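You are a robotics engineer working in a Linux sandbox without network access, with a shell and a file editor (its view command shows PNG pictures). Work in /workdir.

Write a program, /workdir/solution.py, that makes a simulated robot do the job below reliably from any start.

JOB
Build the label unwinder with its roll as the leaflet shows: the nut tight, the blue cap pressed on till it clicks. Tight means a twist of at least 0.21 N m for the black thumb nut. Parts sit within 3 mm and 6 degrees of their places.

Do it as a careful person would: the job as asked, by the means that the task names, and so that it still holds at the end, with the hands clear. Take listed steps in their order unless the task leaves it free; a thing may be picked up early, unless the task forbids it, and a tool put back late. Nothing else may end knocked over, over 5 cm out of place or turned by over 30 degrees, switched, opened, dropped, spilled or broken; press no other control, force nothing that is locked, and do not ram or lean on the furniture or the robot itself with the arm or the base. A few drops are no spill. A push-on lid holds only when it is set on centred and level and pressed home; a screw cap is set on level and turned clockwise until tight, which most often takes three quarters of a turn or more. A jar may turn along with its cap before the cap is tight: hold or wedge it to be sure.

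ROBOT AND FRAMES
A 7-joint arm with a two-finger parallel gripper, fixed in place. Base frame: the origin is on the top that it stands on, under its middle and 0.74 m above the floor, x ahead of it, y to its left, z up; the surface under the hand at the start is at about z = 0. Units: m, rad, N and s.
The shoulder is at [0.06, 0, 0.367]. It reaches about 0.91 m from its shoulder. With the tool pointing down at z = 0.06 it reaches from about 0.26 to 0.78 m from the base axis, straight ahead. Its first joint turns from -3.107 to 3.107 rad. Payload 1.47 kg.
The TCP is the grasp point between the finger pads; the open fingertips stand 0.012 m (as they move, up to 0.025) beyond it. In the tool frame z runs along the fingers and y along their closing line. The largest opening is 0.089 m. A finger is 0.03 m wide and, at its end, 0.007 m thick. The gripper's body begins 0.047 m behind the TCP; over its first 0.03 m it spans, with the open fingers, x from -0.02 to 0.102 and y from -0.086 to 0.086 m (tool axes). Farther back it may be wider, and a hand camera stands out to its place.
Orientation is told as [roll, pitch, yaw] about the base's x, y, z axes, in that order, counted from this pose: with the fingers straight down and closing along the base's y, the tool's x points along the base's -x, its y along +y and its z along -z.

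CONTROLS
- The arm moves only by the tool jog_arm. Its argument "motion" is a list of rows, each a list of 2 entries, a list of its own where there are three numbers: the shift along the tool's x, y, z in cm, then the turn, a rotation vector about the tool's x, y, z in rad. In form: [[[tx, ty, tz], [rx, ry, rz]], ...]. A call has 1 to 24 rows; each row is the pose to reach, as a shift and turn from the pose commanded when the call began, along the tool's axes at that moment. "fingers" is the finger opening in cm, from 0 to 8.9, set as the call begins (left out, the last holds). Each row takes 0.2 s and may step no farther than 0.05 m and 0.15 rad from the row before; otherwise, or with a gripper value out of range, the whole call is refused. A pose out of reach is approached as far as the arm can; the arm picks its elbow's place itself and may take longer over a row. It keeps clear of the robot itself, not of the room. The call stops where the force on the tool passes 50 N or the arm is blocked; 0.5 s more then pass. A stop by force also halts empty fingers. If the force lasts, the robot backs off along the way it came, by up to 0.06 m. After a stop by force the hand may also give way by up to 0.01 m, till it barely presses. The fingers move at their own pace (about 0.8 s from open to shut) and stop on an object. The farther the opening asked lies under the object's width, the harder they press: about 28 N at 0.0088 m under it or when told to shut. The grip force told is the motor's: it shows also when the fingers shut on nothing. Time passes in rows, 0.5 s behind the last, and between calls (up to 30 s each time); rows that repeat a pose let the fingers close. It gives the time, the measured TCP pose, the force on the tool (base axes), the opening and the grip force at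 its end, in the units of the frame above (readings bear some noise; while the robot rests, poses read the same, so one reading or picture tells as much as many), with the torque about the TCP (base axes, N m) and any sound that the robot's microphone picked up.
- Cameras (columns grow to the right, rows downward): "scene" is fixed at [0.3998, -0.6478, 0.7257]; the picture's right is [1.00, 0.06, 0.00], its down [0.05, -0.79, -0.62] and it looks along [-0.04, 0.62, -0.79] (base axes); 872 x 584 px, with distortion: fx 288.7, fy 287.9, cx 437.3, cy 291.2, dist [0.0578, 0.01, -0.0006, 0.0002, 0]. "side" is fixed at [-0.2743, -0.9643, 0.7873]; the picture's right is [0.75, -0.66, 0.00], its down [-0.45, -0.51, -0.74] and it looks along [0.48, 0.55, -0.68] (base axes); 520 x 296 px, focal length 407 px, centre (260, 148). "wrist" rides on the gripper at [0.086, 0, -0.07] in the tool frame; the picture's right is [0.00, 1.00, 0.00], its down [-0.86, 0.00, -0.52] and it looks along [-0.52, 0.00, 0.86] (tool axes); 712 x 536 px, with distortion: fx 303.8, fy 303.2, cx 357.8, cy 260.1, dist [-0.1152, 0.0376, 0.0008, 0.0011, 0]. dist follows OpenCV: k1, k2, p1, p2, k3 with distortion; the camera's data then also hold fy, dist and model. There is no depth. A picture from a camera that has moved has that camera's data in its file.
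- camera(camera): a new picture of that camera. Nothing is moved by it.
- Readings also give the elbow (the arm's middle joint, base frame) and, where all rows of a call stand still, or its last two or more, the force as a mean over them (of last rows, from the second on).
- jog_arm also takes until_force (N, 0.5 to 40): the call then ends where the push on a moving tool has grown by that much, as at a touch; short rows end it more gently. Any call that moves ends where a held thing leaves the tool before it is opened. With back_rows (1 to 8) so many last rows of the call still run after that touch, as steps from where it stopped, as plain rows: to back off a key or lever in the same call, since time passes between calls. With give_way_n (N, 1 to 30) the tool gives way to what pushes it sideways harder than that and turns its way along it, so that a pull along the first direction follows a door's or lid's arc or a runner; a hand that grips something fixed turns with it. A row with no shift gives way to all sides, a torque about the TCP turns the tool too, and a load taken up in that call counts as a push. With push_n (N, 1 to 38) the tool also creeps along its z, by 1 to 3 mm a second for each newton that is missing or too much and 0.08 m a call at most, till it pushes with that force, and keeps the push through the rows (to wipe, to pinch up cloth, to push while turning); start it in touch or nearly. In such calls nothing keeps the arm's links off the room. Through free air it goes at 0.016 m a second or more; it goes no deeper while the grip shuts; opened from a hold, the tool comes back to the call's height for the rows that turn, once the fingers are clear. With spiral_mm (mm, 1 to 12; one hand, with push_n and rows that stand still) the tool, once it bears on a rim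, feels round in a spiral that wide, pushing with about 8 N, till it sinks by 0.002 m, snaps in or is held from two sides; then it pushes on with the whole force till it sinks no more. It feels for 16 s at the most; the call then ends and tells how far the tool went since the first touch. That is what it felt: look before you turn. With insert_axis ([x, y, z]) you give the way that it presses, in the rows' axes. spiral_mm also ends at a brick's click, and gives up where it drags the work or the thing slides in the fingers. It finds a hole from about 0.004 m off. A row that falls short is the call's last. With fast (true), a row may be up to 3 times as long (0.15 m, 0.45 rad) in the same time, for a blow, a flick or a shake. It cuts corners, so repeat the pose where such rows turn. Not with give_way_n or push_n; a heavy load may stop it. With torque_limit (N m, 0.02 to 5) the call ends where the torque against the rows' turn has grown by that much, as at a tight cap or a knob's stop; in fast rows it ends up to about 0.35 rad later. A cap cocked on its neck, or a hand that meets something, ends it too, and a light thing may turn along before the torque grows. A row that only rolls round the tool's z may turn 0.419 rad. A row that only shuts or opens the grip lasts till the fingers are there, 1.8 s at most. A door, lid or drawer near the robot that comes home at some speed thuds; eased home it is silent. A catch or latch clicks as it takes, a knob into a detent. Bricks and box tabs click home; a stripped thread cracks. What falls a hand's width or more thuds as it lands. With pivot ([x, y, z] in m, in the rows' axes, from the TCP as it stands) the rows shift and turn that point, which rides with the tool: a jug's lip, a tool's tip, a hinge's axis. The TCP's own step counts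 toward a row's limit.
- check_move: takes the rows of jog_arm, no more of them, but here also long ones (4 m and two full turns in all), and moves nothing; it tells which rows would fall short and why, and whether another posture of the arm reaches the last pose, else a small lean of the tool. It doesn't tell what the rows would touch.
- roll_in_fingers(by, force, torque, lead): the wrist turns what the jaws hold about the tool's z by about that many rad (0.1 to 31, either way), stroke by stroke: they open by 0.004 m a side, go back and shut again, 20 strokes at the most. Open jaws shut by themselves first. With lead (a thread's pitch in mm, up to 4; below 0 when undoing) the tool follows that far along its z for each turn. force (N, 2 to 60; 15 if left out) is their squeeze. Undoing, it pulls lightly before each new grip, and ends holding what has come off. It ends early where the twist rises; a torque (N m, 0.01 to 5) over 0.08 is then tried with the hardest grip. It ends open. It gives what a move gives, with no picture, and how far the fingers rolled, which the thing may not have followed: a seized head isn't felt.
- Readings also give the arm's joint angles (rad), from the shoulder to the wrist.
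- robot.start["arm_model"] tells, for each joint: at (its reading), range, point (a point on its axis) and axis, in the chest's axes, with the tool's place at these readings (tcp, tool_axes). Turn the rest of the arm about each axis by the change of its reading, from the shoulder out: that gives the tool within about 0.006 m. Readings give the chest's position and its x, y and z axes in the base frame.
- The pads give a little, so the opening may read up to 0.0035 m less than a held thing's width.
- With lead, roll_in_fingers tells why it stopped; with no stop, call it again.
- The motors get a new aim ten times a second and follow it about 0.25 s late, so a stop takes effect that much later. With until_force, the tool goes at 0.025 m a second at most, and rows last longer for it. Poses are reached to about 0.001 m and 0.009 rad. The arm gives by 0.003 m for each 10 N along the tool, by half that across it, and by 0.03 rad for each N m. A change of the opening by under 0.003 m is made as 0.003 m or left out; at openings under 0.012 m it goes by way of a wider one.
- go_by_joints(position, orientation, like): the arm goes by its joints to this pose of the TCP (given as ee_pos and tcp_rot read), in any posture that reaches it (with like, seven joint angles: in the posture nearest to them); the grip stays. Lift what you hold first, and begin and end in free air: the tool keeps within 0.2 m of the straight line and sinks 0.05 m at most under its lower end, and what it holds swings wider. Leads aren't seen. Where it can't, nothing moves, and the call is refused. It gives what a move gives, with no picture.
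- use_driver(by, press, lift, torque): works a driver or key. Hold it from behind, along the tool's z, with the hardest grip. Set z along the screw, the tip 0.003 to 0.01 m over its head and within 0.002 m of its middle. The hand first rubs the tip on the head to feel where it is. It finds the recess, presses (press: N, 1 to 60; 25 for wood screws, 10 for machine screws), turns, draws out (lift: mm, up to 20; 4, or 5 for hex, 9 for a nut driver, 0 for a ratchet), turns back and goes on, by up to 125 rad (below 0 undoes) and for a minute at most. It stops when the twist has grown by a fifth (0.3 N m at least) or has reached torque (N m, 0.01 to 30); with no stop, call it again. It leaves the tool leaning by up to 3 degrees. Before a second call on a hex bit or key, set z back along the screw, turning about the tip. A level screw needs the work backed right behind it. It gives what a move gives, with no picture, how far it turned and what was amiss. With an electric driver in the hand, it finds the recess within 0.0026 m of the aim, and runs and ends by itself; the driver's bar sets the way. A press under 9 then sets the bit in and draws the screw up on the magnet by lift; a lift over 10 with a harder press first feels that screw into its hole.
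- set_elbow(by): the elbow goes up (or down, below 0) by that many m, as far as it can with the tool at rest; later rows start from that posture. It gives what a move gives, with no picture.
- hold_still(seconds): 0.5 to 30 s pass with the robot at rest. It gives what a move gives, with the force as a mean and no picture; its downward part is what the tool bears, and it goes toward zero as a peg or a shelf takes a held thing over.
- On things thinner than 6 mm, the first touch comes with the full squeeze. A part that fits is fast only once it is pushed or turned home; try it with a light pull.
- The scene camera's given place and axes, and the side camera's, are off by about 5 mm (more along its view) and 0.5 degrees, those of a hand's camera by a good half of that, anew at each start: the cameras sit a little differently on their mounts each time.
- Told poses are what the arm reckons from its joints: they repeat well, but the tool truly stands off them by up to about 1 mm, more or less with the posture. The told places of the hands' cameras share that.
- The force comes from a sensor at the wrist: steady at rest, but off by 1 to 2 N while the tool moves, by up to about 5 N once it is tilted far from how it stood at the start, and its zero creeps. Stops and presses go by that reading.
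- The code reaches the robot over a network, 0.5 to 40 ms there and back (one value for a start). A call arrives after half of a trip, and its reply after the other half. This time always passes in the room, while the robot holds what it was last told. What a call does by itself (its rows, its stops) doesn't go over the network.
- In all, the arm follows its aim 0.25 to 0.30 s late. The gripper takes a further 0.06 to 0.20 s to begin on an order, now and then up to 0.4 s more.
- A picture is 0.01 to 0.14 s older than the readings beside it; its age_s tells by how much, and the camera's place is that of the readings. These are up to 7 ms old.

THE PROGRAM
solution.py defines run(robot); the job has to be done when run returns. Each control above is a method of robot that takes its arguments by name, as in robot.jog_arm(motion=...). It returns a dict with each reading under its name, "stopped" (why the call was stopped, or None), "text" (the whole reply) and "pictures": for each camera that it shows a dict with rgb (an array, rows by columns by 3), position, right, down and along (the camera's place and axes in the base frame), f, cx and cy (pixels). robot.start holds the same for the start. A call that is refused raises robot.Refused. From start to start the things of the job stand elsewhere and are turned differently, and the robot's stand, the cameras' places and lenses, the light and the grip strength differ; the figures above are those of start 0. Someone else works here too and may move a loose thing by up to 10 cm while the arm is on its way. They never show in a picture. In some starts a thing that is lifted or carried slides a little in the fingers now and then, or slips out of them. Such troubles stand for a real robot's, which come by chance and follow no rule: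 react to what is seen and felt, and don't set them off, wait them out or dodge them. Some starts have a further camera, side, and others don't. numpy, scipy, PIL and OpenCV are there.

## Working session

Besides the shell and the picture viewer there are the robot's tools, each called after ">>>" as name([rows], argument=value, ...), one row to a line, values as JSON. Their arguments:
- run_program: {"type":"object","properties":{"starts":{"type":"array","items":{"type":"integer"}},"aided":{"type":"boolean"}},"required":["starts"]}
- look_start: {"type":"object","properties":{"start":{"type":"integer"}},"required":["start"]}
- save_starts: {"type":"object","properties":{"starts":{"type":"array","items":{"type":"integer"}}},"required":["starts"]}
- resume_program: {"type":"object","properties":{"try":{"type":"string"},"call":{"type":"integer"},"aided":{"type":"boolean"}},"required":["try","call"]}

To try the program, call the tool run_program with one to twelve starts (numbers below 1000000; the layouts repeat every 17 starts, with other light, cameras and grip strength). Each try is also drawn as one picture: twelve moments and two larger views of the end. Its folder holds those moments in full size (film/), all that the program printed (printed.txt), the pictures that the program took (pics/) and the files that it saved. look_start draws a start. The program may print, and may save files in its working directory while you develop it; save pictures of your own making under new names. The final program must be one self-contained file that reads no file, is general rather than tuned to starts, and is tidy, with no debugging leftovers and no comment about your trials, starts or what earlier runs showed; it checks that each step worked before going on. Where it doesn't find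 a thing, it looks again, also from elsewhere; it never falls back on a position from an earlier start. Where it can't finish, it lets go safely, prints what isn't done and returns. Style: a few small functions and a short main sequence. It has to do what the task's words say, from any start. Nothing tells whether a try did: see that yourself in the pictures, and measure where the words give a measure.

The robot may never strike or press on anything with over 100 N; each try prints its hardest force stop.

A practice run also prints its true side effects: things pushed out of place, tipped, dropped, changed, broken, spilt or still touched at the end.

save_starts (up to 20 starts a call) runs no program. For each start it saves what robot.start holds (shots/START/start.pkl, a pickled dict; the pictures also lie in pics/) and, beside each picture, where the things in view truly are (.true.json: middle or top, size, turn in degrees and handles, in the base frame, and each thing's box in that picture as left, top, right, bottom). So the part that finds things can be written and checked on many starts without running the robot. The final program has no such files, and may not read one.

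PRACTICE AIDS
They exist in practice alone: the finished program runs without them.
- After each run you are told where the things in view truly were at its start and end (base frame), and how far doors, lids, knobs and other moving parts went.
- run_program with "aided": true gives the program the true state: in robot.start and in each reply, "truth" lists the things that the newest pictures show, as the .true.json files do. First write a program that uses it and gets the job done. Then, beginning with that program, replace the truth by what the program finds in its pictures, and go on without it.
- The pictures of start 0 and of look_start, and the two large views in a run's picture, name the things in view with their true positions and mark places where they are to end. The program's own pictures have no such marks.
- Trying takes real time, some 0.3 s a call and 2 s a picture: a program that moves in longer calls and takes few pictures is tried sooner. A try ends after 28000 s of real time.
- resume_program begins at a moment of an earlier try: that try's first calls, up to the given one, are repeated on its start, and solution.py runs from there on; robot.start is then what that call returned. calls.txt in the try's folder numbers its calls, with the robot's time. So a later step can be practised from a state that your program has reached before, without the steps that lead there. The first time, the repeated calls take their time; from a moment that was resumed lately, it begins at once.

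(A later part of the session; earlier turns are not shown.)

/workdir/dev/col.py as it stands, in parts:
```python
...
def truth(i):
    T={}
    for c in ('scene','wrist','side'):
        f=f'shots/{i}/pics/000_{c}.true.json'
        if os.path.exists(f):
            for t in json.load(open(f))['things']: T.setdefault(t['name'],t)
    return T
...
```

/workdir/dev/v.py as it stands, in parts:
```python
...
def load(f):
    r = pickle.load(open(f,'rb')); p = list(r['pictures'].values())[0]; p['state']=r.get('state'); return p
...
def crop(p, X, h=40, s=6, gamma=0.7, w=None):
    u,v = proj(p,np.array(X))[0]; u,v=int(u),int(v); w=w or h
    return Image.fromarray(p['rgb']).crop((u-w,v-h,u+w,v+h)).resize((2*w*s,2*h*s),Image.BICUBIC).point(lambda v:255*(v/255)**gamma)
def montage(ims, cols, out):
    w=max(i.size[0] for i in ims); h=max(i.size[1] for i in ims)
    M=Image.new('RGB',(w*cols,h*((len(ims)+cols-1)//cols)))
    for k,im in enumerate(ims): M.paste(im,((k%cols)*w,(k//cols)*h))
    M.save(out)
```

```bash
cd /workdir; cat dev/v.py dev/col.py dev/t1.py dev/t3.py; nproc; free -g
```

```text
import numpy as np, pickle, cv2, glob, json
from PIL import Image
np.set_printoptions(precision=4, suppress=True, linewidth=200)
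def load(f):
    r = pickle.load(open(f,'rb')); p = list(r['pictures'].values())[0]; p['state']=r.get('state'); return p
def proj(p, X):
    X = np.atleast_2d(X) - p['position']
    x, y, z = X@p['right'], X@p['down'], X@p['along']
    x, y = x/z, y/z
    k1,k2,p1,p2,k3 = p.get('dist', np.zeros(5)); r2 = x*x+y*y
    g = 1+k1*r2+k2*r2**2+k3*r2**3
    return np.stack([p['f']*(x*g+2*p1*x*y+p2*(r2+2*x*x))+p['cx'], p.get('fy',p['f'])*(y*g+p1*(r2+2*y*y)+2*p2*x*y)+p['cy']],-1)
def crop(p, X, h=40, s=6, gamma=0.7, w=None):
    u,v = proj(p,np.array(X))[0]; u,v=int(u),int(v); w=w or h
    return Image.fromarray(p['rgb']).crop((u-w,v-h,u+w,v+h)).resize((2*w*s,2*h*s),Image.BICUBIC).point(lambda v:255*(v/255)**gamma)
def montage(ims, cols, out):
    w=max(i.size[0] for i in ims); h=max(i.size[1] for i in ims)
    M=Image.new('RGB',(w*cols,h*((len(ims)+cols-1)//cols)))
    for k,im in enumerate(ims): M.paste(im,((k%cols)*w,(k//cols)*h))
    M.save(out)
import sys; sys.path.insert(0,'dev')
from v import *
import os
def truth(i):
    T={}
    for c in ('scene','wrist','side'):
        f=f'shots/{i}/pics/000_{c}.true.json'
        if os.path.exists(f):
            for t in json.load(open(f))['things']: T.setdefault(t['name'],t)
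    return T
def feats(rgb):
    im=np.log(cv2.GaussianBlur(rgb.astype(np.float32),(0,0),0.8)+4)
    return np.dstack([im[...,0]-im[...,1], im[...,2]-im[...,1], im.mean(2)])
def woodref(F):
    a,b=F[::4,::4,0].ravel(),F[::4,::4,1].ravel(); L=F[::4,::4,2].ravel()
    m=(a-b>0.25)&(a>0)&(a<0.5)&(b<-0.1)&(b>-0.8)&(L>3.3)
    return np.median(np.c_[a,b,L][m],0), m.mean()
if __name__=='__main__':
    P={'green bush':[(0.008,0.012)],'grey platter':[(0.03,0.003)],'narrow label roll':[(0.021,0.04)],'orange flange':[(0.028,0.011)],'red brake ring':[(0.01,0.01)],'black thumb nut':[(0.005,0.029)],'guide spool':[(0.008,0.052),(0.0,0.02)],'blue end cap':[(0.003,0.016)],'unwinder base':[(0.03,0.014)],'orange bottle':[(0.003,0.087)],'green bottle':[(0.003,0.087)],'purple bottle':[(0.003,0.087)],'pink bottle':[(0.003,0.087)]}
    for cam in ('wrist','scene'):
        out={}; refs=[]
        for i in sorted(int(x) for x in os.listdir('shots')):
            s=pickle.load(open(f'shots/{i}/start.pkl','rb')); p=s['pictures'][cam]; F=feats(p['rgb']); ref,fr=woodref(F); refs.append([*ref,fr])
            for t in json.load(open(f'shots/{i}/pics/000_{cam}.true.json'))['things']:
                for k,(r,z) in enumerate(P.get(t['name'],[])):
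                    an=np.linspace(0,6.28,12); X=np.c_[t['centre'][0]+r*np.cos(an),t['centre'][1]+r*np.sin(an),0*an+z]
                    uv=proj(p,X).round().astype(int)
                    if (uv<0).any() or (uv[:,0]>=F.shape[1]).any() or (uv[:,1]>=(300 if cam=='wrist' else F.shape[0])).any(): continue
                    out.setdefault(t['name']+str(k),[]).append(np.median(F[uv[:,1],uv[:,0]],0)-ref)
        print(cam,'ref',np.percentile(refs,[0,50,100],axis=0).round(2).T.tolist())
        for n,v in out.items(): print(f'{n:20s}',len(v),np.percentile(v,[0,10,50,90,100],axis=0).round(2).T.tolist())
    for i in (17,20,37): print(i, {n[:8]:t['centre'][:2] for n,t in truth(i).items()}, list(pickle.load(open(f'shots/{i}/start.pkl','rb'))['pictures']))
import sys; sys.path.insert(0,'dev')
from fit0 import *
def plate_outline(eye,rho,slack=0.0):
    P=[];T=[];I=[]
    for k,(n,h,l) in enumerate((([1,0,0],.1,.06),([-1,0,0],.1,.06),([0,1,0],.06,.1),([0,-1,0],.06,.1))):
        n=np.array(n,float); t=np.cross([0,0,1],n); c=n*(h-rho)+[0,0,-rho]
        if eye@n>h+slack: continue
        d=eye-c; m=np.cross(t,d); m/=np.linalg.norm(m); m*=np.sign(m@n)
        s=np.arange(-l+.008,l-.007,.004); P.append(c+rho*m+s[:,None]*t); T.append(np.tile(t,(len(s),1))); I.append(np.tile(m,(len(s),1)))
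    return np.vstack(P),np.vstack(T),np.vstack(I)
def ba2(ps,W,x0,rho,sb,show=False):
    x=np.r_[x0,0,np.zeros(6)]
    for reach in (10,5,2.5,2):
        M=[]
        for p in ps:
            q=corrected(p,x[5:]); R=Rot.from_euler('z',x[3]).as_matrix(); P,T,I=plate_outline(R.T@(q['position']-x[:3]),rho)
            uv,n,g=measure(q,P@R.T+x[:3],T@R.T,reach,W)
            sg=np.sign(((proj(q,(P+1e-3*I)@R.T+x[:3])-proj(q,P@R.T+x[:3]))*n).sum(1))
            ok=((uv[:,1]<290)|((abs(uv[:,0]-356)<90)&(uv[:,1]<450)))&(uv[:,1]>8)&(uv[:,0]>8)&(uv[:,0]<704)&(g>2); M.append((P[ok],uv[ok],(n*sg[:,None])[ok]))
        def f(y):
            R=Rot.from_euler('z',y[3]).as_matrix()
            return np.concatenate([((proj(corrected(p,y[5:]),P@R.T+y[:3])-uv)*n).sum(1)+y[4]*1e3 for p,(P,uv,n) in zip(ps,M)]+[[(y[2]-.014)/1e-5,y[4]/sb],y[5:8]/0.03,y[8:]/0.05])
        r=least_squares(f,x,loss='cauchy',f_scale=max(.5,reach/4),x_scale=1e-3); x=r.x
    if show:
        o=0
        for P,uv,n in M: print(r.fun[o:o+len(P)][::4].round(1).tolist()); o+=len(P)
    return x,np.median(np.abs(r.fun))
if __name__=='__main__':
  ps=[prep(load(f'runs/003_start0/base{k}.pkl')) for k in range(18)]
  for W,rho,sb in (([1,1,1],.002,1e-2),([1,1,1],.003,1e-6),([1,1,1],.002,1e-6),([1,0,0],.002,1e-6)):
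      for sel in (range(18),[0,1,2,7],[5,6,7,3],[8,9,10,15],[0,2,7,16,17]):
          x,e=ba2([ps[k] for k in sel],np.array(W),[.26,-.45,.014,-np.pi/2],rho,sb)
          print(W,rho,(x[:2]*1000).round(2),np.degrees(x[3]).round(2),'bias',(x[4]*1000).round(2),'t',(x[5:8]*1000).round(2),'r',np.degrees(x[8:]).round(2),round(e,2))
  ba2([ps[k] for k in [0,1,2,7]],np.array([1,1,1]),[.26,-.45,.014,-np.pi/2],.002,1e-2,True)
import sys,os,time; sys.path.insert(0,'dev')
from v import *
from col import truth
exec(open('src/a_head.py').read()+open('src/b_vision.py').read())
NAME={p.name:p.name for p in PARTS}; NAME['label roll']='narrow label roll'
for i in sorted(int(x) for x in os.listdir('shots')):
    s=pickle.load(open(f'shots/{i}/start.pkl','rb')); T=truth(i%17); t0=time.time()
    tool=make_pose(s['ee_pos'],Rotation.from_euler('xyz',s['tcp_rot']).as_matrix()@TOOL_DOWN)
    vs={c:View(p,tool=tool if c=='wrist' else None,opening=s['width']) for c,p in s['pictures'].items()}
    out=''
    for sel in (['scene'],):
        fl=Floor([vs[c] for c in sel],[0.3,0],0.95)
        for n,(sc,P) in [('unwinder base',spot_plate(fl))]+[(NAME[p.name],spot_part(fl,p)) for p in PARTS]:
            e=np.linalg.norm(P[:2,3]-T[n]['centre'][:2]); out+=f' {sc:.2f}'+(' ' if e<0.03 else '!')
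        out+=' |'
    print(i,out,round(time.time()-t0,1))
    if i in (0,5,8,12):
        ims=[]
        for c in ('wrist','scene'):
            v=vs[c]; im=np.zeros(v.image.shape,np.uint8)
            for k,col in (('wood',(120,90,50)),('light',(230,230,230)),('dark',(70,70,90)),('green',(0,200,0)),('red',(255,0,0)),('orange',(255,140,0)),('blue',(0,0,255))): im[v.masks[k]]=col
            im[~v.masks['seen']]=(0.5*v.image[~v.masks['seen']]+[60,0,60]).astype(np.uint8); ims.append(Image.fromarray(im))
        globals().setdefault('ALL',[]).extend(ims)
montage([im.resize((480,350)) for im in ALL],4,'pics/a.png')
2
               total        used        free      shared  buff/cache   available
Mem:               3           0           3           0           0           3
Swap:              0           0           0
```

```bash
cd /workdir; cat dev/fit0.py; python3 -c "
import pickle,numpy as np
s=pickle.load(open('shots/0/start.pkl','rb'))
print(s.keys()); print(s['arm_model']); print({k:v for k,v in s['pictures']['wrist'].items() if k!='rgb'})
"; cat shots/0/pics/000_scene.true.json | head -c 2500
```

```text
import sys; sys.path.insert(0,'dev')
from v import *
from scipy.spatial.transform import Rotation as Rot
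from scipy.optimize import least_squares
def corrected(p, m):
    A=np.array([p['right'],p['down'],p['along']]); q=dict(p)
    q['position']=p['position']+A.T@m[:3]; B=Rot.from_rotvec(m[3:]).as_matrix()@A
    q['right'],q['down'],q['along']=B; return q
def prep(p):
    im=cv2.GaussianBlur(p['rgb'].astype(np.float32),(0,0),0.7)
    from col import feats, woodref
    ref,_=woodref(feats(p['rgb']))
    w=im/np.exp([ref[0],0,ref[1]]).astype(np.float32)
    p['ch']=np.dstack([w.mean(2), w[...,2]-w[...,0], w[...,1]-0.5*(w[...,0]+w[...,2])]).astype(np.float32); return p
def measure(p,X,T,reach,W):
    uv=proj(p,X); t=proj(p,X+1e-4*T)-uv; t/=np.linalg.norm(t,axis=1)[:,None]; n=np.c_[-t[:,1],t[:,0]]
    s=np.arange(-reach-1,reach+1.01,0.5); prof=0
    for k in (-1.5,0,1.5):
        g=(uv[:,None]+s[None,:,None]*n[:,None]+k*t[:,None]).astype(np.float32)
        prof=prof+cv2.remap(p['ch'],g[...,0],g[...,1],cv2.INTER_CUBIC)/3
    G=np.linalg.norm((prof[:,2:]-prof[:,:-2])*W,axis=2); s=s[1:-1]
    i=np.argmax((G*np.exp(-0.5*(s/reach)**2))[:,1:-1],1)+1; r=np.arange(len(i))
    a,b,c=G[r,i-1],G[r,i],G[r,i+1]; d=s[i]+0.5*np.clip(0.5*(a-c)/np.minimum(a-2*b+c,-1e-6),-1,1)
    return uv+d[:,None]*n,n,b
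def plate_pts(x,inset=0):
    a=np.linspace(-.092,.092,40); b=np.linspace(-.052,.052,24); P=[];T=[]
    for s in(-1,1):
        P+= [np.c_[a,0*a+s*(.06-inset),0*a], np.c_[0*b+s*(.1-inset),b,0*b]]; T+=[np.tile([1,0,0],(40,1)),np.tile([0,1,0],(24,1))]
    R=Rot.from_euler('z',x[3]).as_matrix()
    return np.vstack(P)@R.T+x[:3], np.vstack(T)@R.T
def ba(ps,W,x0,free_inset=True,verbose=False):
    x=np.r_[x0,0,np.zeros(6)]
    for reach in (10,5,2.5,2):
        M=[]
        for p in ps:
            q=corrected(p,x[5:]); X,T=plate_pts(x[:4],x[4]); uv,n,g=measure(q,X,T,reach,W)
            ok=(uv[:,1]<285)&(uv[:,1]>8)&(uv[:,0]>8)&(uv[:,0]<704)&(g>2); M.append((uv,n,ok))
        def f(y):
            X,_=plate_pts(y[:4],y[4])
            return np.concatenate([((proj(corrected(p,y[5:]),X)-uv)*n).sum(1)[ok] for p,(uv,n,ok) in zip(ps,M)]+[[(y[2]-.014)/1e-5,y[4]/(0.01 if free_inset else 1e-6)],y[5:8]/0.003,y[8:]/0.005])
        r=least_squares(f,x,loss='cauchy',f_scale=max(.5,reach/4),x_scale=1e-3); x=r.x
    return x,np.median(np.abs(r.fun))
if __name__=='__main__':
    ps=[prep(load(f'runs/003_start0/base{k}.pkl')) for k in range(18)]
    for W in ([0,1,0],[0.3,1,1],[1,1,1]):
      for sel in (range(18),[0,1,2,7],[5,6,7,3],[8,9,10,15]):
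        for fi in (True,):
          x,e=ba([ps[k] for k in sel],np.array(W),[.26,-.45,.014,-np.pi/2],fi)
          print(W,(x[:2]*1000).round(2),np.degrees(x[3]).round(2),'inset',(x[4]*1000).round(2),'t',(x[5:8]*1000).round(2),'r',np.degrees(x[8:]).round(2),round(e,2))
dict_keys(['stopped', 'text', 'clock', 'ee_pos', 'tcp_rot', 'wrist_force', 'torque', 'width', 'grip_force', 'joint angles', 'elbow', 'chest position', 'chest axes', 'pictures', 'arm_model'])
{'at': [-1.62612, 0.01623, -0.00977, 1.82876, 0.00244, 1.29678, 1.50482], 'range': [[-3.05433, 3.05433], [-2.02458, 2.05949], [-3.05433, 3.05433], [-0.05236, 3.15905], [-3.05433, 3.05433], [-1.65806, 3.10669], [-3.05433, 3.05433]], 'point': [[0.06, 0.0, 0.0], [0.06, 0.0, 0.0], [0.0597, -0.0047, 0.293], [0.0563, -0.0571, 0.2921], [0.0335, -0.4071, 0.274], [0.0335, -0.4071, 0.274], [0.0288, -0.4829, 0.177]], 'axis': [[0.0, 0.0, 1.0], [0.9985, -0.0552, 0.0], [-0.0009, -0.0162, 0.9999], [0.9979, -0.0649, -0.0002], [-0.0626, -0.9606, -0.2707], [0.9978, -0.0656, 0.0021], [0.0021, -0.0001, -1.0]], 'slides': [False, False, False, False, False, False, False], 'tcp': [0.0291, -0.4829, 0.0272], 'tool_axes': [[-1.0, -0.0003, -0.0021], [-0.0003, 1.0, -0.0001], [0.0021, -0.0001, -1.0]]}
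{'position': array([-0.0576, -0.484 ,  0.4639]), 'right': array([-1.8e-03,  1.0e+00, -5.0e-04]), 'down': array([0.8547, 0.0017, 0.519 ]), 'along': array([ 5.190e-01,  5.000e-04, -8.547e-01]), 'f': 303.8, 'cx': 357.8, 'cy': 260.1, 'fy': 303.2, 'dist': array([-0.1152,  0.0376,  0.0008,  0.0011,  0.    ]), 'model': 'radial', 'age_s': 0.022}
{"time_s": 0.0, "things": [{"name": "unwinder base", "centre": [0.26, -0.45, 0.055], "size": [0.2, 0.12, 0.11], "yaw": -90.0, "tilt": 0, "foot_top_z": [0.0, 0.11], "box": [346, 369, 413, 465]}, {"name": "green bush", "centre": [0.429, -0.527, 0.006], "size": [0.024, 0.024, 0.012], "yaw": -171.0, "tilt": 0, "foot_top_z": [0.0, 0.012], "box": [448, 448, 460, 461]}, {"name": "grey platter", "centre": [0.256, -0.212, 0.014], "size": [0.09, 0.09, 0.028], "yaw": 70.0, "tilt": 0, "foot_top_z": [0.0, 0.028], "box": [381, 313, 412, 340]}, {"name": "narrow label roll", "centre": [0.354, -0.608, 0.02], "size": [0.058, 0.058, 0.04], "yaw": -87.0, "tilt": 0, "foot_top_z": [0.0, 0.04], "box": [399, 479, 430, 520]}, {"name": "orange flange", "centre": [0.094, -0.392, 0.013], "size": [0.08, 0.08, 0.026], "yaw": -77.0, "tilt": 0, "foot_top_z": [0.0, 0.026], "box": [302, 367, 337, 401]}, {"name": "red brake ring", "centre": [0.448, -0.693, 0.005], "size": [0.03, 0.03, 0.01], "yaw": 156.0, "tilt": 0, "foot_top_z": [0.0, 0.01], "box": [454, 556, 472, 582]}, {"name": "guide spool", "centre": [0.158, -0.675, 0.026], "size": [0.026, 0.026, 0.052], "yaw": -83.0, "tilt": 0, "foot_top_z": [0.0, 0.052], "box": [284, 532, 312, 556]}, {"name": "black thumb nut", "centre": [0.402, -0.366, 0.015], "size": [0.031, 0.031, 0.029], "yaw": 85.0, "tilt": 0, "foot_top_z": [0.0, 0.029], "box": [438, 371, 451, 386]}, {"name": "blue end cap", "centre": [0.404, -0.421, 0.009], "size":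 [0.018, 0.018, 0.017], "yaw": 110.0, "tilt": 0, "foot_top_z": [0.0, 0.017], "box": [440, 398, 448, 408]}]}
```

View /workdir/start0/pics/000_scene.png

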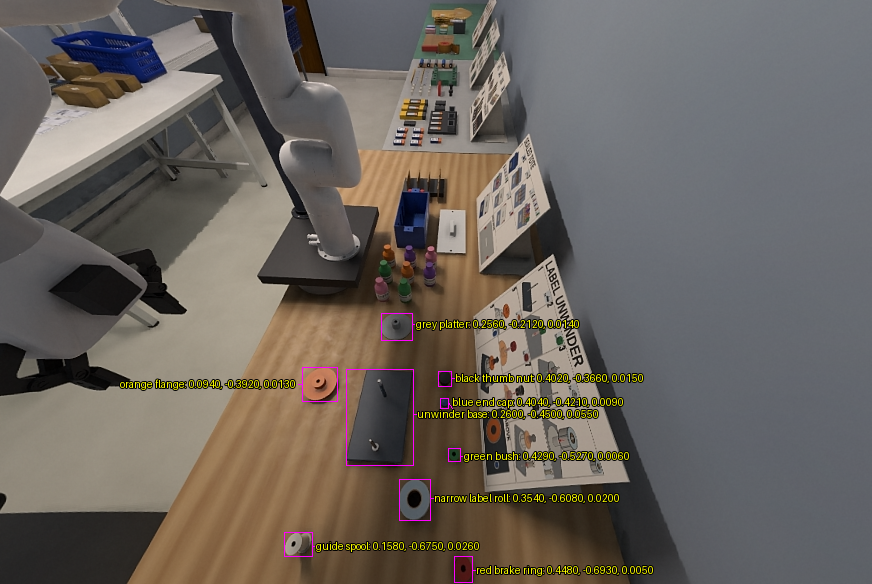

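View /workdir/start0/pics/000_wrist.png

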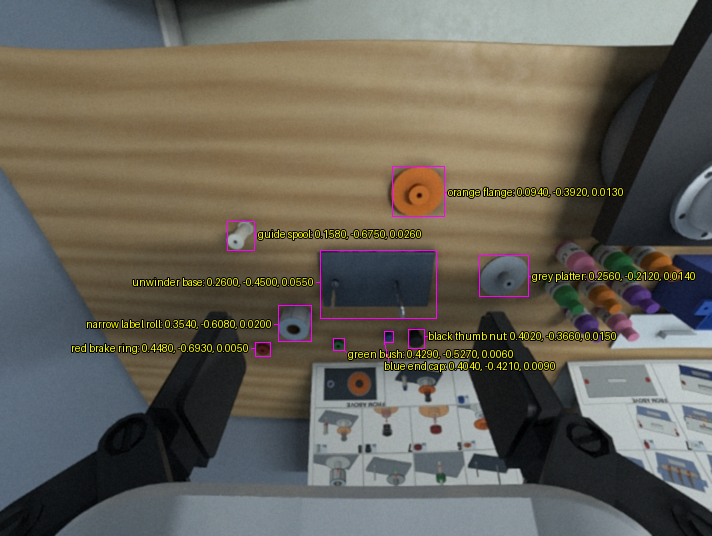

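```bash
cd /workdir; cat > dev/m1.py <<'E'
import sys; sys.path.insert(0,'dev')
from v import *
from col import truth
from PIL import ImageDraw
for k,rng in enumerate((range(0,9),range(9,17))):
    ims=[]
    for i in rng:
        s=pickle.load(open(f'shots/{i}/start.pkl','rb')); im=Image.fromarray(s['pictures']['scene']['rgb']).resize((620,415)); ImageDraw.Draw(im).text((5,5),str(i),fill=(255,255,0)); ims.append(im)
    montage(ims,3,f'pics/m{k}.png')
for i in range(17):
    T=truth(i); s=pickle.load(open(f'shots/{i}/start.pkl','rb'))
    b=T['unwinder base']
    print(i,'ee',np.round(s['ee_pos'],2),round(s['tcp_rot'][2],2),'base',b['centre'][:2],b['yaw'],' '.join(f"{n.split()[-1]}({T[n]['centre'][0]:.2f},{T[n]['centre'][1]:.2f})" for n in ('green bush','grey platter','narrow label roll','orange flange','red brake ring','black thumb nut','guide spool','blue end cap') if n in T))
E
python3 dev/m1.py
```

```text
0 ee [ 0.03 -0.48  0.39] 0.0 base [0.26, -0.45] -90.0 bush(0.43,-0.53) platter(0.26,-0.21) roll(0.35,-0.61) flange(0.09,-0.39) ring(0.45,-0.69) nut(0.40,-0.37) spool(0.16,-0.68) cap(0.40,-0.42)
1 ee [ 0.41 -0.21  0.33] 0.0 base [0.181, -0.744] 123.0 bush(0.40,-0.56) platter(0.20,-0.25) roll(0.29,-0.55) flange(0.38,-0.33) ring(0.44,-0.45) nut(0.29,-0.44) spool(0.23,-0.46) cap(0.18,-0.51)
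2 ee [ 0.46 -0.08  0.29] 0.0 base [0.482, 0.081] 35.0 bush(0.58,0.27) platter(0.68,0.16) roll(0.33,-0.02) flange(0.55,-0.06) ring(0.30,0.22) nut(0.41,-0.18) spool(0.38,-0.09) cap(0.35,0.13)
3 ee [0.23 0.31 0.37] -0.0 base [0.4, 0.14] 180.0 bush(0.58,0.19) platter(0.59,0.04) roll(0.16,0.10) flange(0.43,0.30) ring(0.25,0.10) nut(0.24,-0.03) spool(0.28,0.30) cap(0.33,0.24)
4 ee [ 0.22 -0.3   0.38] 0.0 base [0.267, -0.254] -94.0 bush(0.24,-0.07) platter(0.39,-0.06) roll(0.48,-0.47) flange(0.41,-0.24) ring(0.11,-0.45) nut(0.10,-0.24) spool(0.28,-0.50) cap(0.16,-0.28)
5 ee [ 0.29 -0.26  0.34] 0.0 base [0.281, -0.386] 92.0 bush(0.26,-0.19) platter(0.40,-0.19) roll(0.41,-0.53) flange(0.41,-0.41) ring(0.22,-0.24) nut(0.39,-0.31) spool(0.28,-0.58) cap(0.21,-0.74)
6 ee [ 0.42 -0.18  0.39] 0.0 base [0.188, -0.379] 166.0 bush(0.46,-0.39) platter(0.40,-0.15) roll(0.33,-0.53) flange(0.38,-0.33) ring(0.45,-0.52) nut(0.23,-0.67) spool(0.36,-0.41) cap(0.01,-0.65)
7 ee [ 0.42 -0.2   0.33] 0.0 base [0.41, 0.2] 137.0 bush(0.54,0.11) platter(0.56,0.30) roll(0.30,-0.00) flange(0.67,0.21) ring(0.46,-0.04) nut(0.48,-0.13) spool(0.53,0.00) cap(0.57,0.06)
8 ee [ 0.26 -0.25  0.34] 0.0 base [0.177, -0.276] 32.0 bush(0.14,-0.45) platter(0.39,-0.10) roll(0.38,-0.63) flange(0.37,-0.32) ring(0.32,-0.43) nut(0.38,-0.41) spool(0.36,-0.54) cap(0.21,-0.50)
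9 ee [ 0.35 -0.36  0.33] 0.0 base [0.275, -0.46] -78.0 bush(0.39,-0.36) platter(0.33,-0.27) roll(0.27,-0.70) flange(0.12,-0.44) ring(0.08,-0.36) nut(0.41,-0.46) spool(0.37,-0.69) cap(0.15,-0.60)
10 ee [0.5  0.03 0.31] 0.0 base [0.3, -0.332] -74.0 bush(0.45,-0.34) platter(0.49,-0.14) roll(0.27,-0.52) flange(0.09,-0.32) ring(0.30,-0.62) nut(0.14,-0.46) spool(0.36,-0.18) cap(0.44,-0.41)
11 ee [ 0.33 -0.41  0.31] 0.0 base [0.211, -0.357] -18.0 bush(0.40,-0.10) platter(0.25,-0.18) roll(0.09,-0.65) flange(0.42,-0.34) ring(0.27,-0.55) nut(0.27,-0.49) spool(0.34,-0.57) cap(0.25,-0.60)
12 ee [0.09 0.39 0.3 ] 0.0 base [0.26, 0.3] -90.0 bush(0.14,0.28) platter(0.25,0.51) roll(0.12,0.35) flange(0.42,0.22) ring(0.43,0.10) nut(0.23,0.15) spool(0.33,0.14) cap(0.42,0.38)
13 ee [0.44 0.13 0.32] 0.0 base [0.489, 0.102] -134.0 bush(0.35,0.12) platter(0.71,0.16) roll(0.24,0.18) flange(0.59,-0.00) ring(0.26,0.02) nut(0.41,-0.11) spool(0.44,0.21) cap(0.36,0.01)
14 ee [0.15 0.44 0.35] 0.0 base [0.4, 0.24] 180.0 bush(0.51,0.05) platter(0.60,0.18) roll(0.21,0.28) flange(0.44,0.40) ring(0.43,0.13) nut(0.39,0.07) spool(0.35,0.36) cap(0.33,0.08)
15 ee [0.37 0.07 0.39] 0.0 base [0.153, 0.422] 73.0 bush(0.18,0.59) platter(0.37,0.60) roll(0.28,0.15) flange(0.30,0.45) ring(0.43,0.24) nut(0.20,0.10) spool(0.37,0.38) cap(0.41,0.31)
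16 ee [-0.04 -0.41  0.39] 0.0 base [0.187, -0.487] -38.0 bush(0.18,-0.26) platter(0.42,-0.25) roll(0.18,-0.70) flange(0.37,-0.38) ring(0.42,-0.49) nut(0.35,-0.50) spool(0.22,-0.77) cap(0.35,-0.65)
```

View /workdir/pics/m0.png

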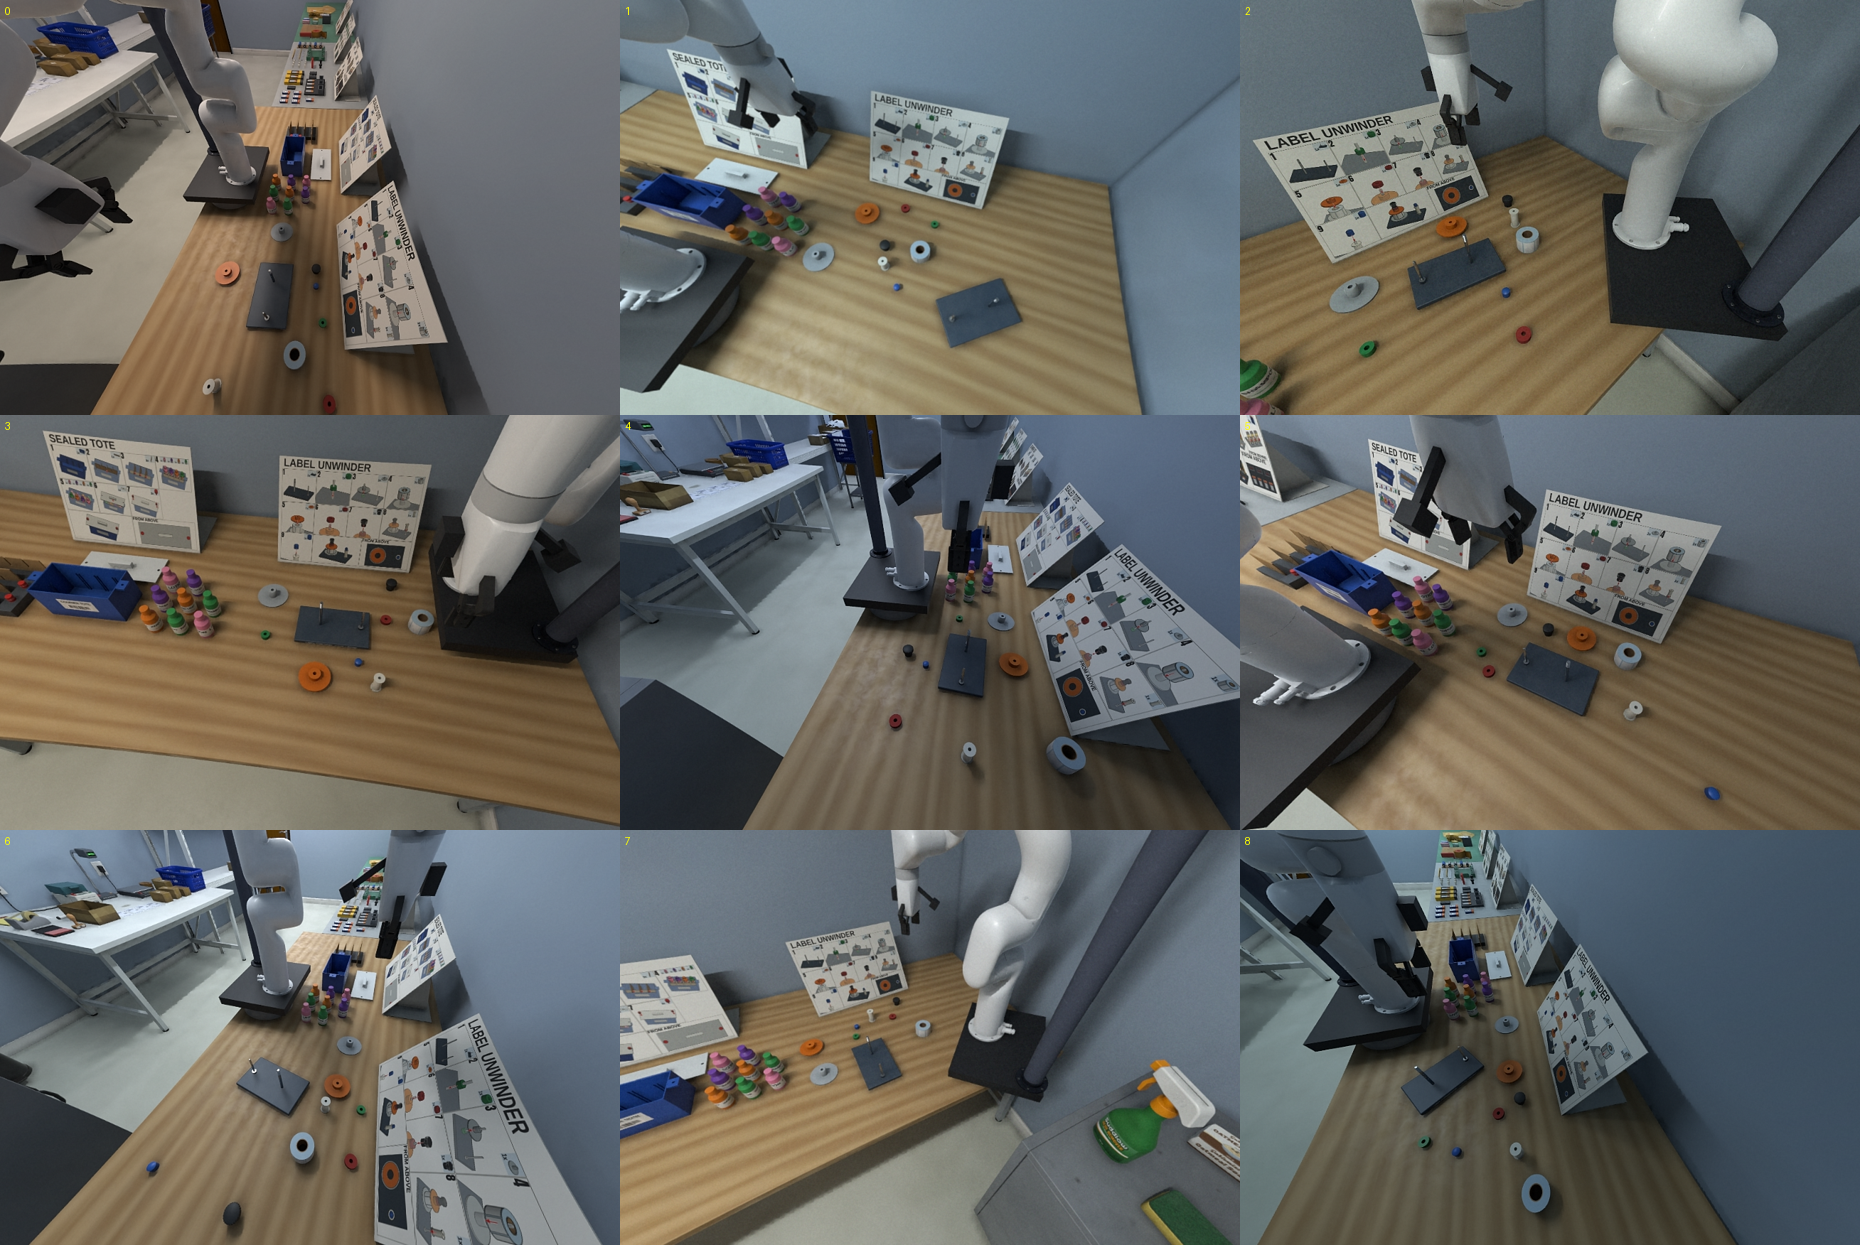

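View /workdir/pics/m1.png

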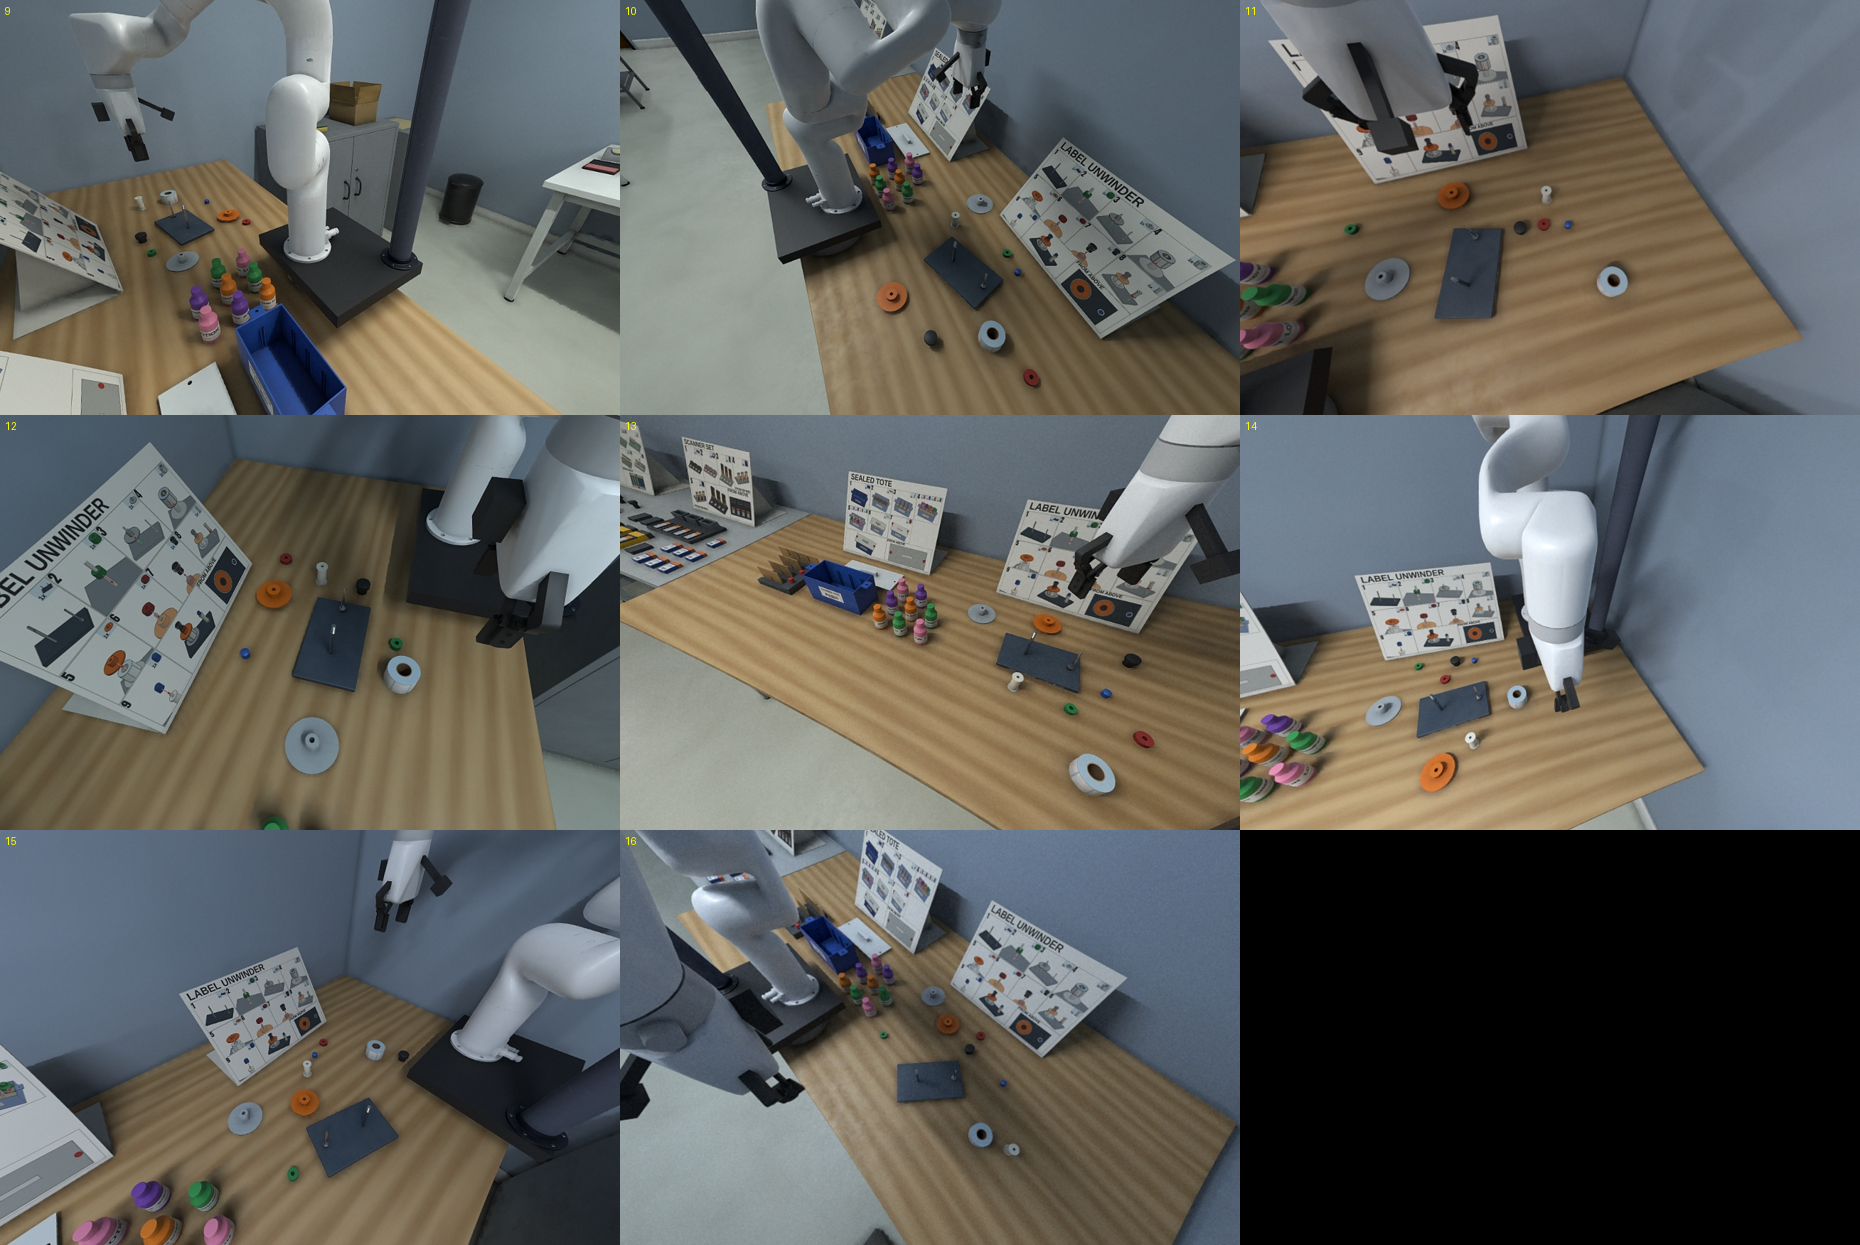

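```bash
cd /workdir; ls runs/005_start0/*.pkl runs/002_start0/*.pkl | xargs -n1 basename | tr '\n' ' '; cat > dev/m2.py <<'E'
import sys; sys.path.insert(0,'dev')
from v import *
ims=[]
for n in ('bush','platter','flange','ring','nut','spool','cap'):
    for k in ('over','grip','hover','done'):
        p=load(f'runs/005_start0/{n}_{k}.pkl'); ims.append(Image.fromarray(p['rgb']).crop((156,100,556,480)).point(lambda v:255*(v/255)**0.75))
        print(n,k,p['state']['ee_pos'],p['state']['width'])
montage(ims[:16],4,'pics/a.png'); montage(ims[16:],4,'pics/b.png')
E
python3 dev/m2.py
```

```text
all.pkl leaf0.pkl leaf1.pkl leaf2.pkl leaf3.pkl leaf4.pkl leaf5.pkl part_base.pkl part_bush.pkl part_cap.pkl part_flange.pkl part_nut.pkl part_platter.pkl part_ring.pkl part_roll.pkl part_spool.pkl bush_done.pkl bush_grip.pkl bush_hover.pkl bush_over.pkl cap_done.pkl cap_grip.pkl cap_hover.pkl cap_on.pkl cap_over.pkl flange_done.pkl flange_grip.pkl flange_hover.pkl flange_over.pkl nut_done.pkl nut_grip.pkl nut_hover.pkl nut_on.pkl nut_over.pkl nut_roll0.pkl nut_roll1.pkl nut_roll2.pkl nut_roll3.pkl platter_done.pkl platter_grip.pkl platter_hover.pkl platter_over.pkl ring_done.pkl ring_far.pkl ring_grip.pkl ring_hover.pkl ring_lean.pkl ring_over.pkl roll_done.pkl roll_grip.pkl roll_hover.pkl roll_over.pkl spool_done.pkl spool_grip.pkl spool_hover.pkl spool_over.pkl bush over [0.43, -0.5261, 0.0781] 0.0399
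bush grip [0.4277, -0.5268, 0.0265] 0.0234
bush hover [0.2598, -0.4155, 0.153] 0.0234
bush done [0.2601, -0.4143, 0.1898] 0.0395
platter over [0.2565, -0.2122, 0.0898] 0.0395
platter grip [0.2559, -0.2119, 0.039] 0.0241
platter hover [0.2592, -0.4143, 0.1654] 0.0241
platter done [0.26, -0.4147, 0.1899] 0.0403
flange over [0.093, -0.3921, 0.0896] 0.0465
flange grip [0.0945, -0.3919, 0.0399] 0.0301
flange hover [0.2603, -0.4144, 0.1656] 0.0301
flange done [0.2601, -0.4145, 0.1866] 0.0458
ring over [0.1203, -0.5509, 0.0779] 0.0458
ring grip [0.1199, -0.5504, 0.0275] 0.0269
ring hover [0.2599, -0.4147, 0.1516] 0.0269
ring done [0.2594, -0.4152, 0.1903] 0.0465
nut over [0.4041, -0.365, 0.0908] 0.0465
nut grip [0.4017, -0.3668, 0.0399] 0.0308
nut hover [0.2593, -0.4149, 0.1645] 0.0308
nut done [0.2601, -0.4149, 0.1895] 0.0479
spool over [0.1577, -0.6746, 0.1102] 0.042
spool grip [0.1581, -0.6745, 0.0601] 0.0255
spool hover [0.2619, -0.526, 0.1599] 0.0255
spool done [0.2614, -0.5245, 0.1902] 0.0423
cap over [0.4051, -0.421, 0.0796] 0.0343
cap grip [0.4054, -0.4212, 0.0295] 0.0175
cap hover [0.2599, -0.524, 0.1298] 0.0175
cap done [0.2617, -0.5241, 0.1896] 0.0336
```

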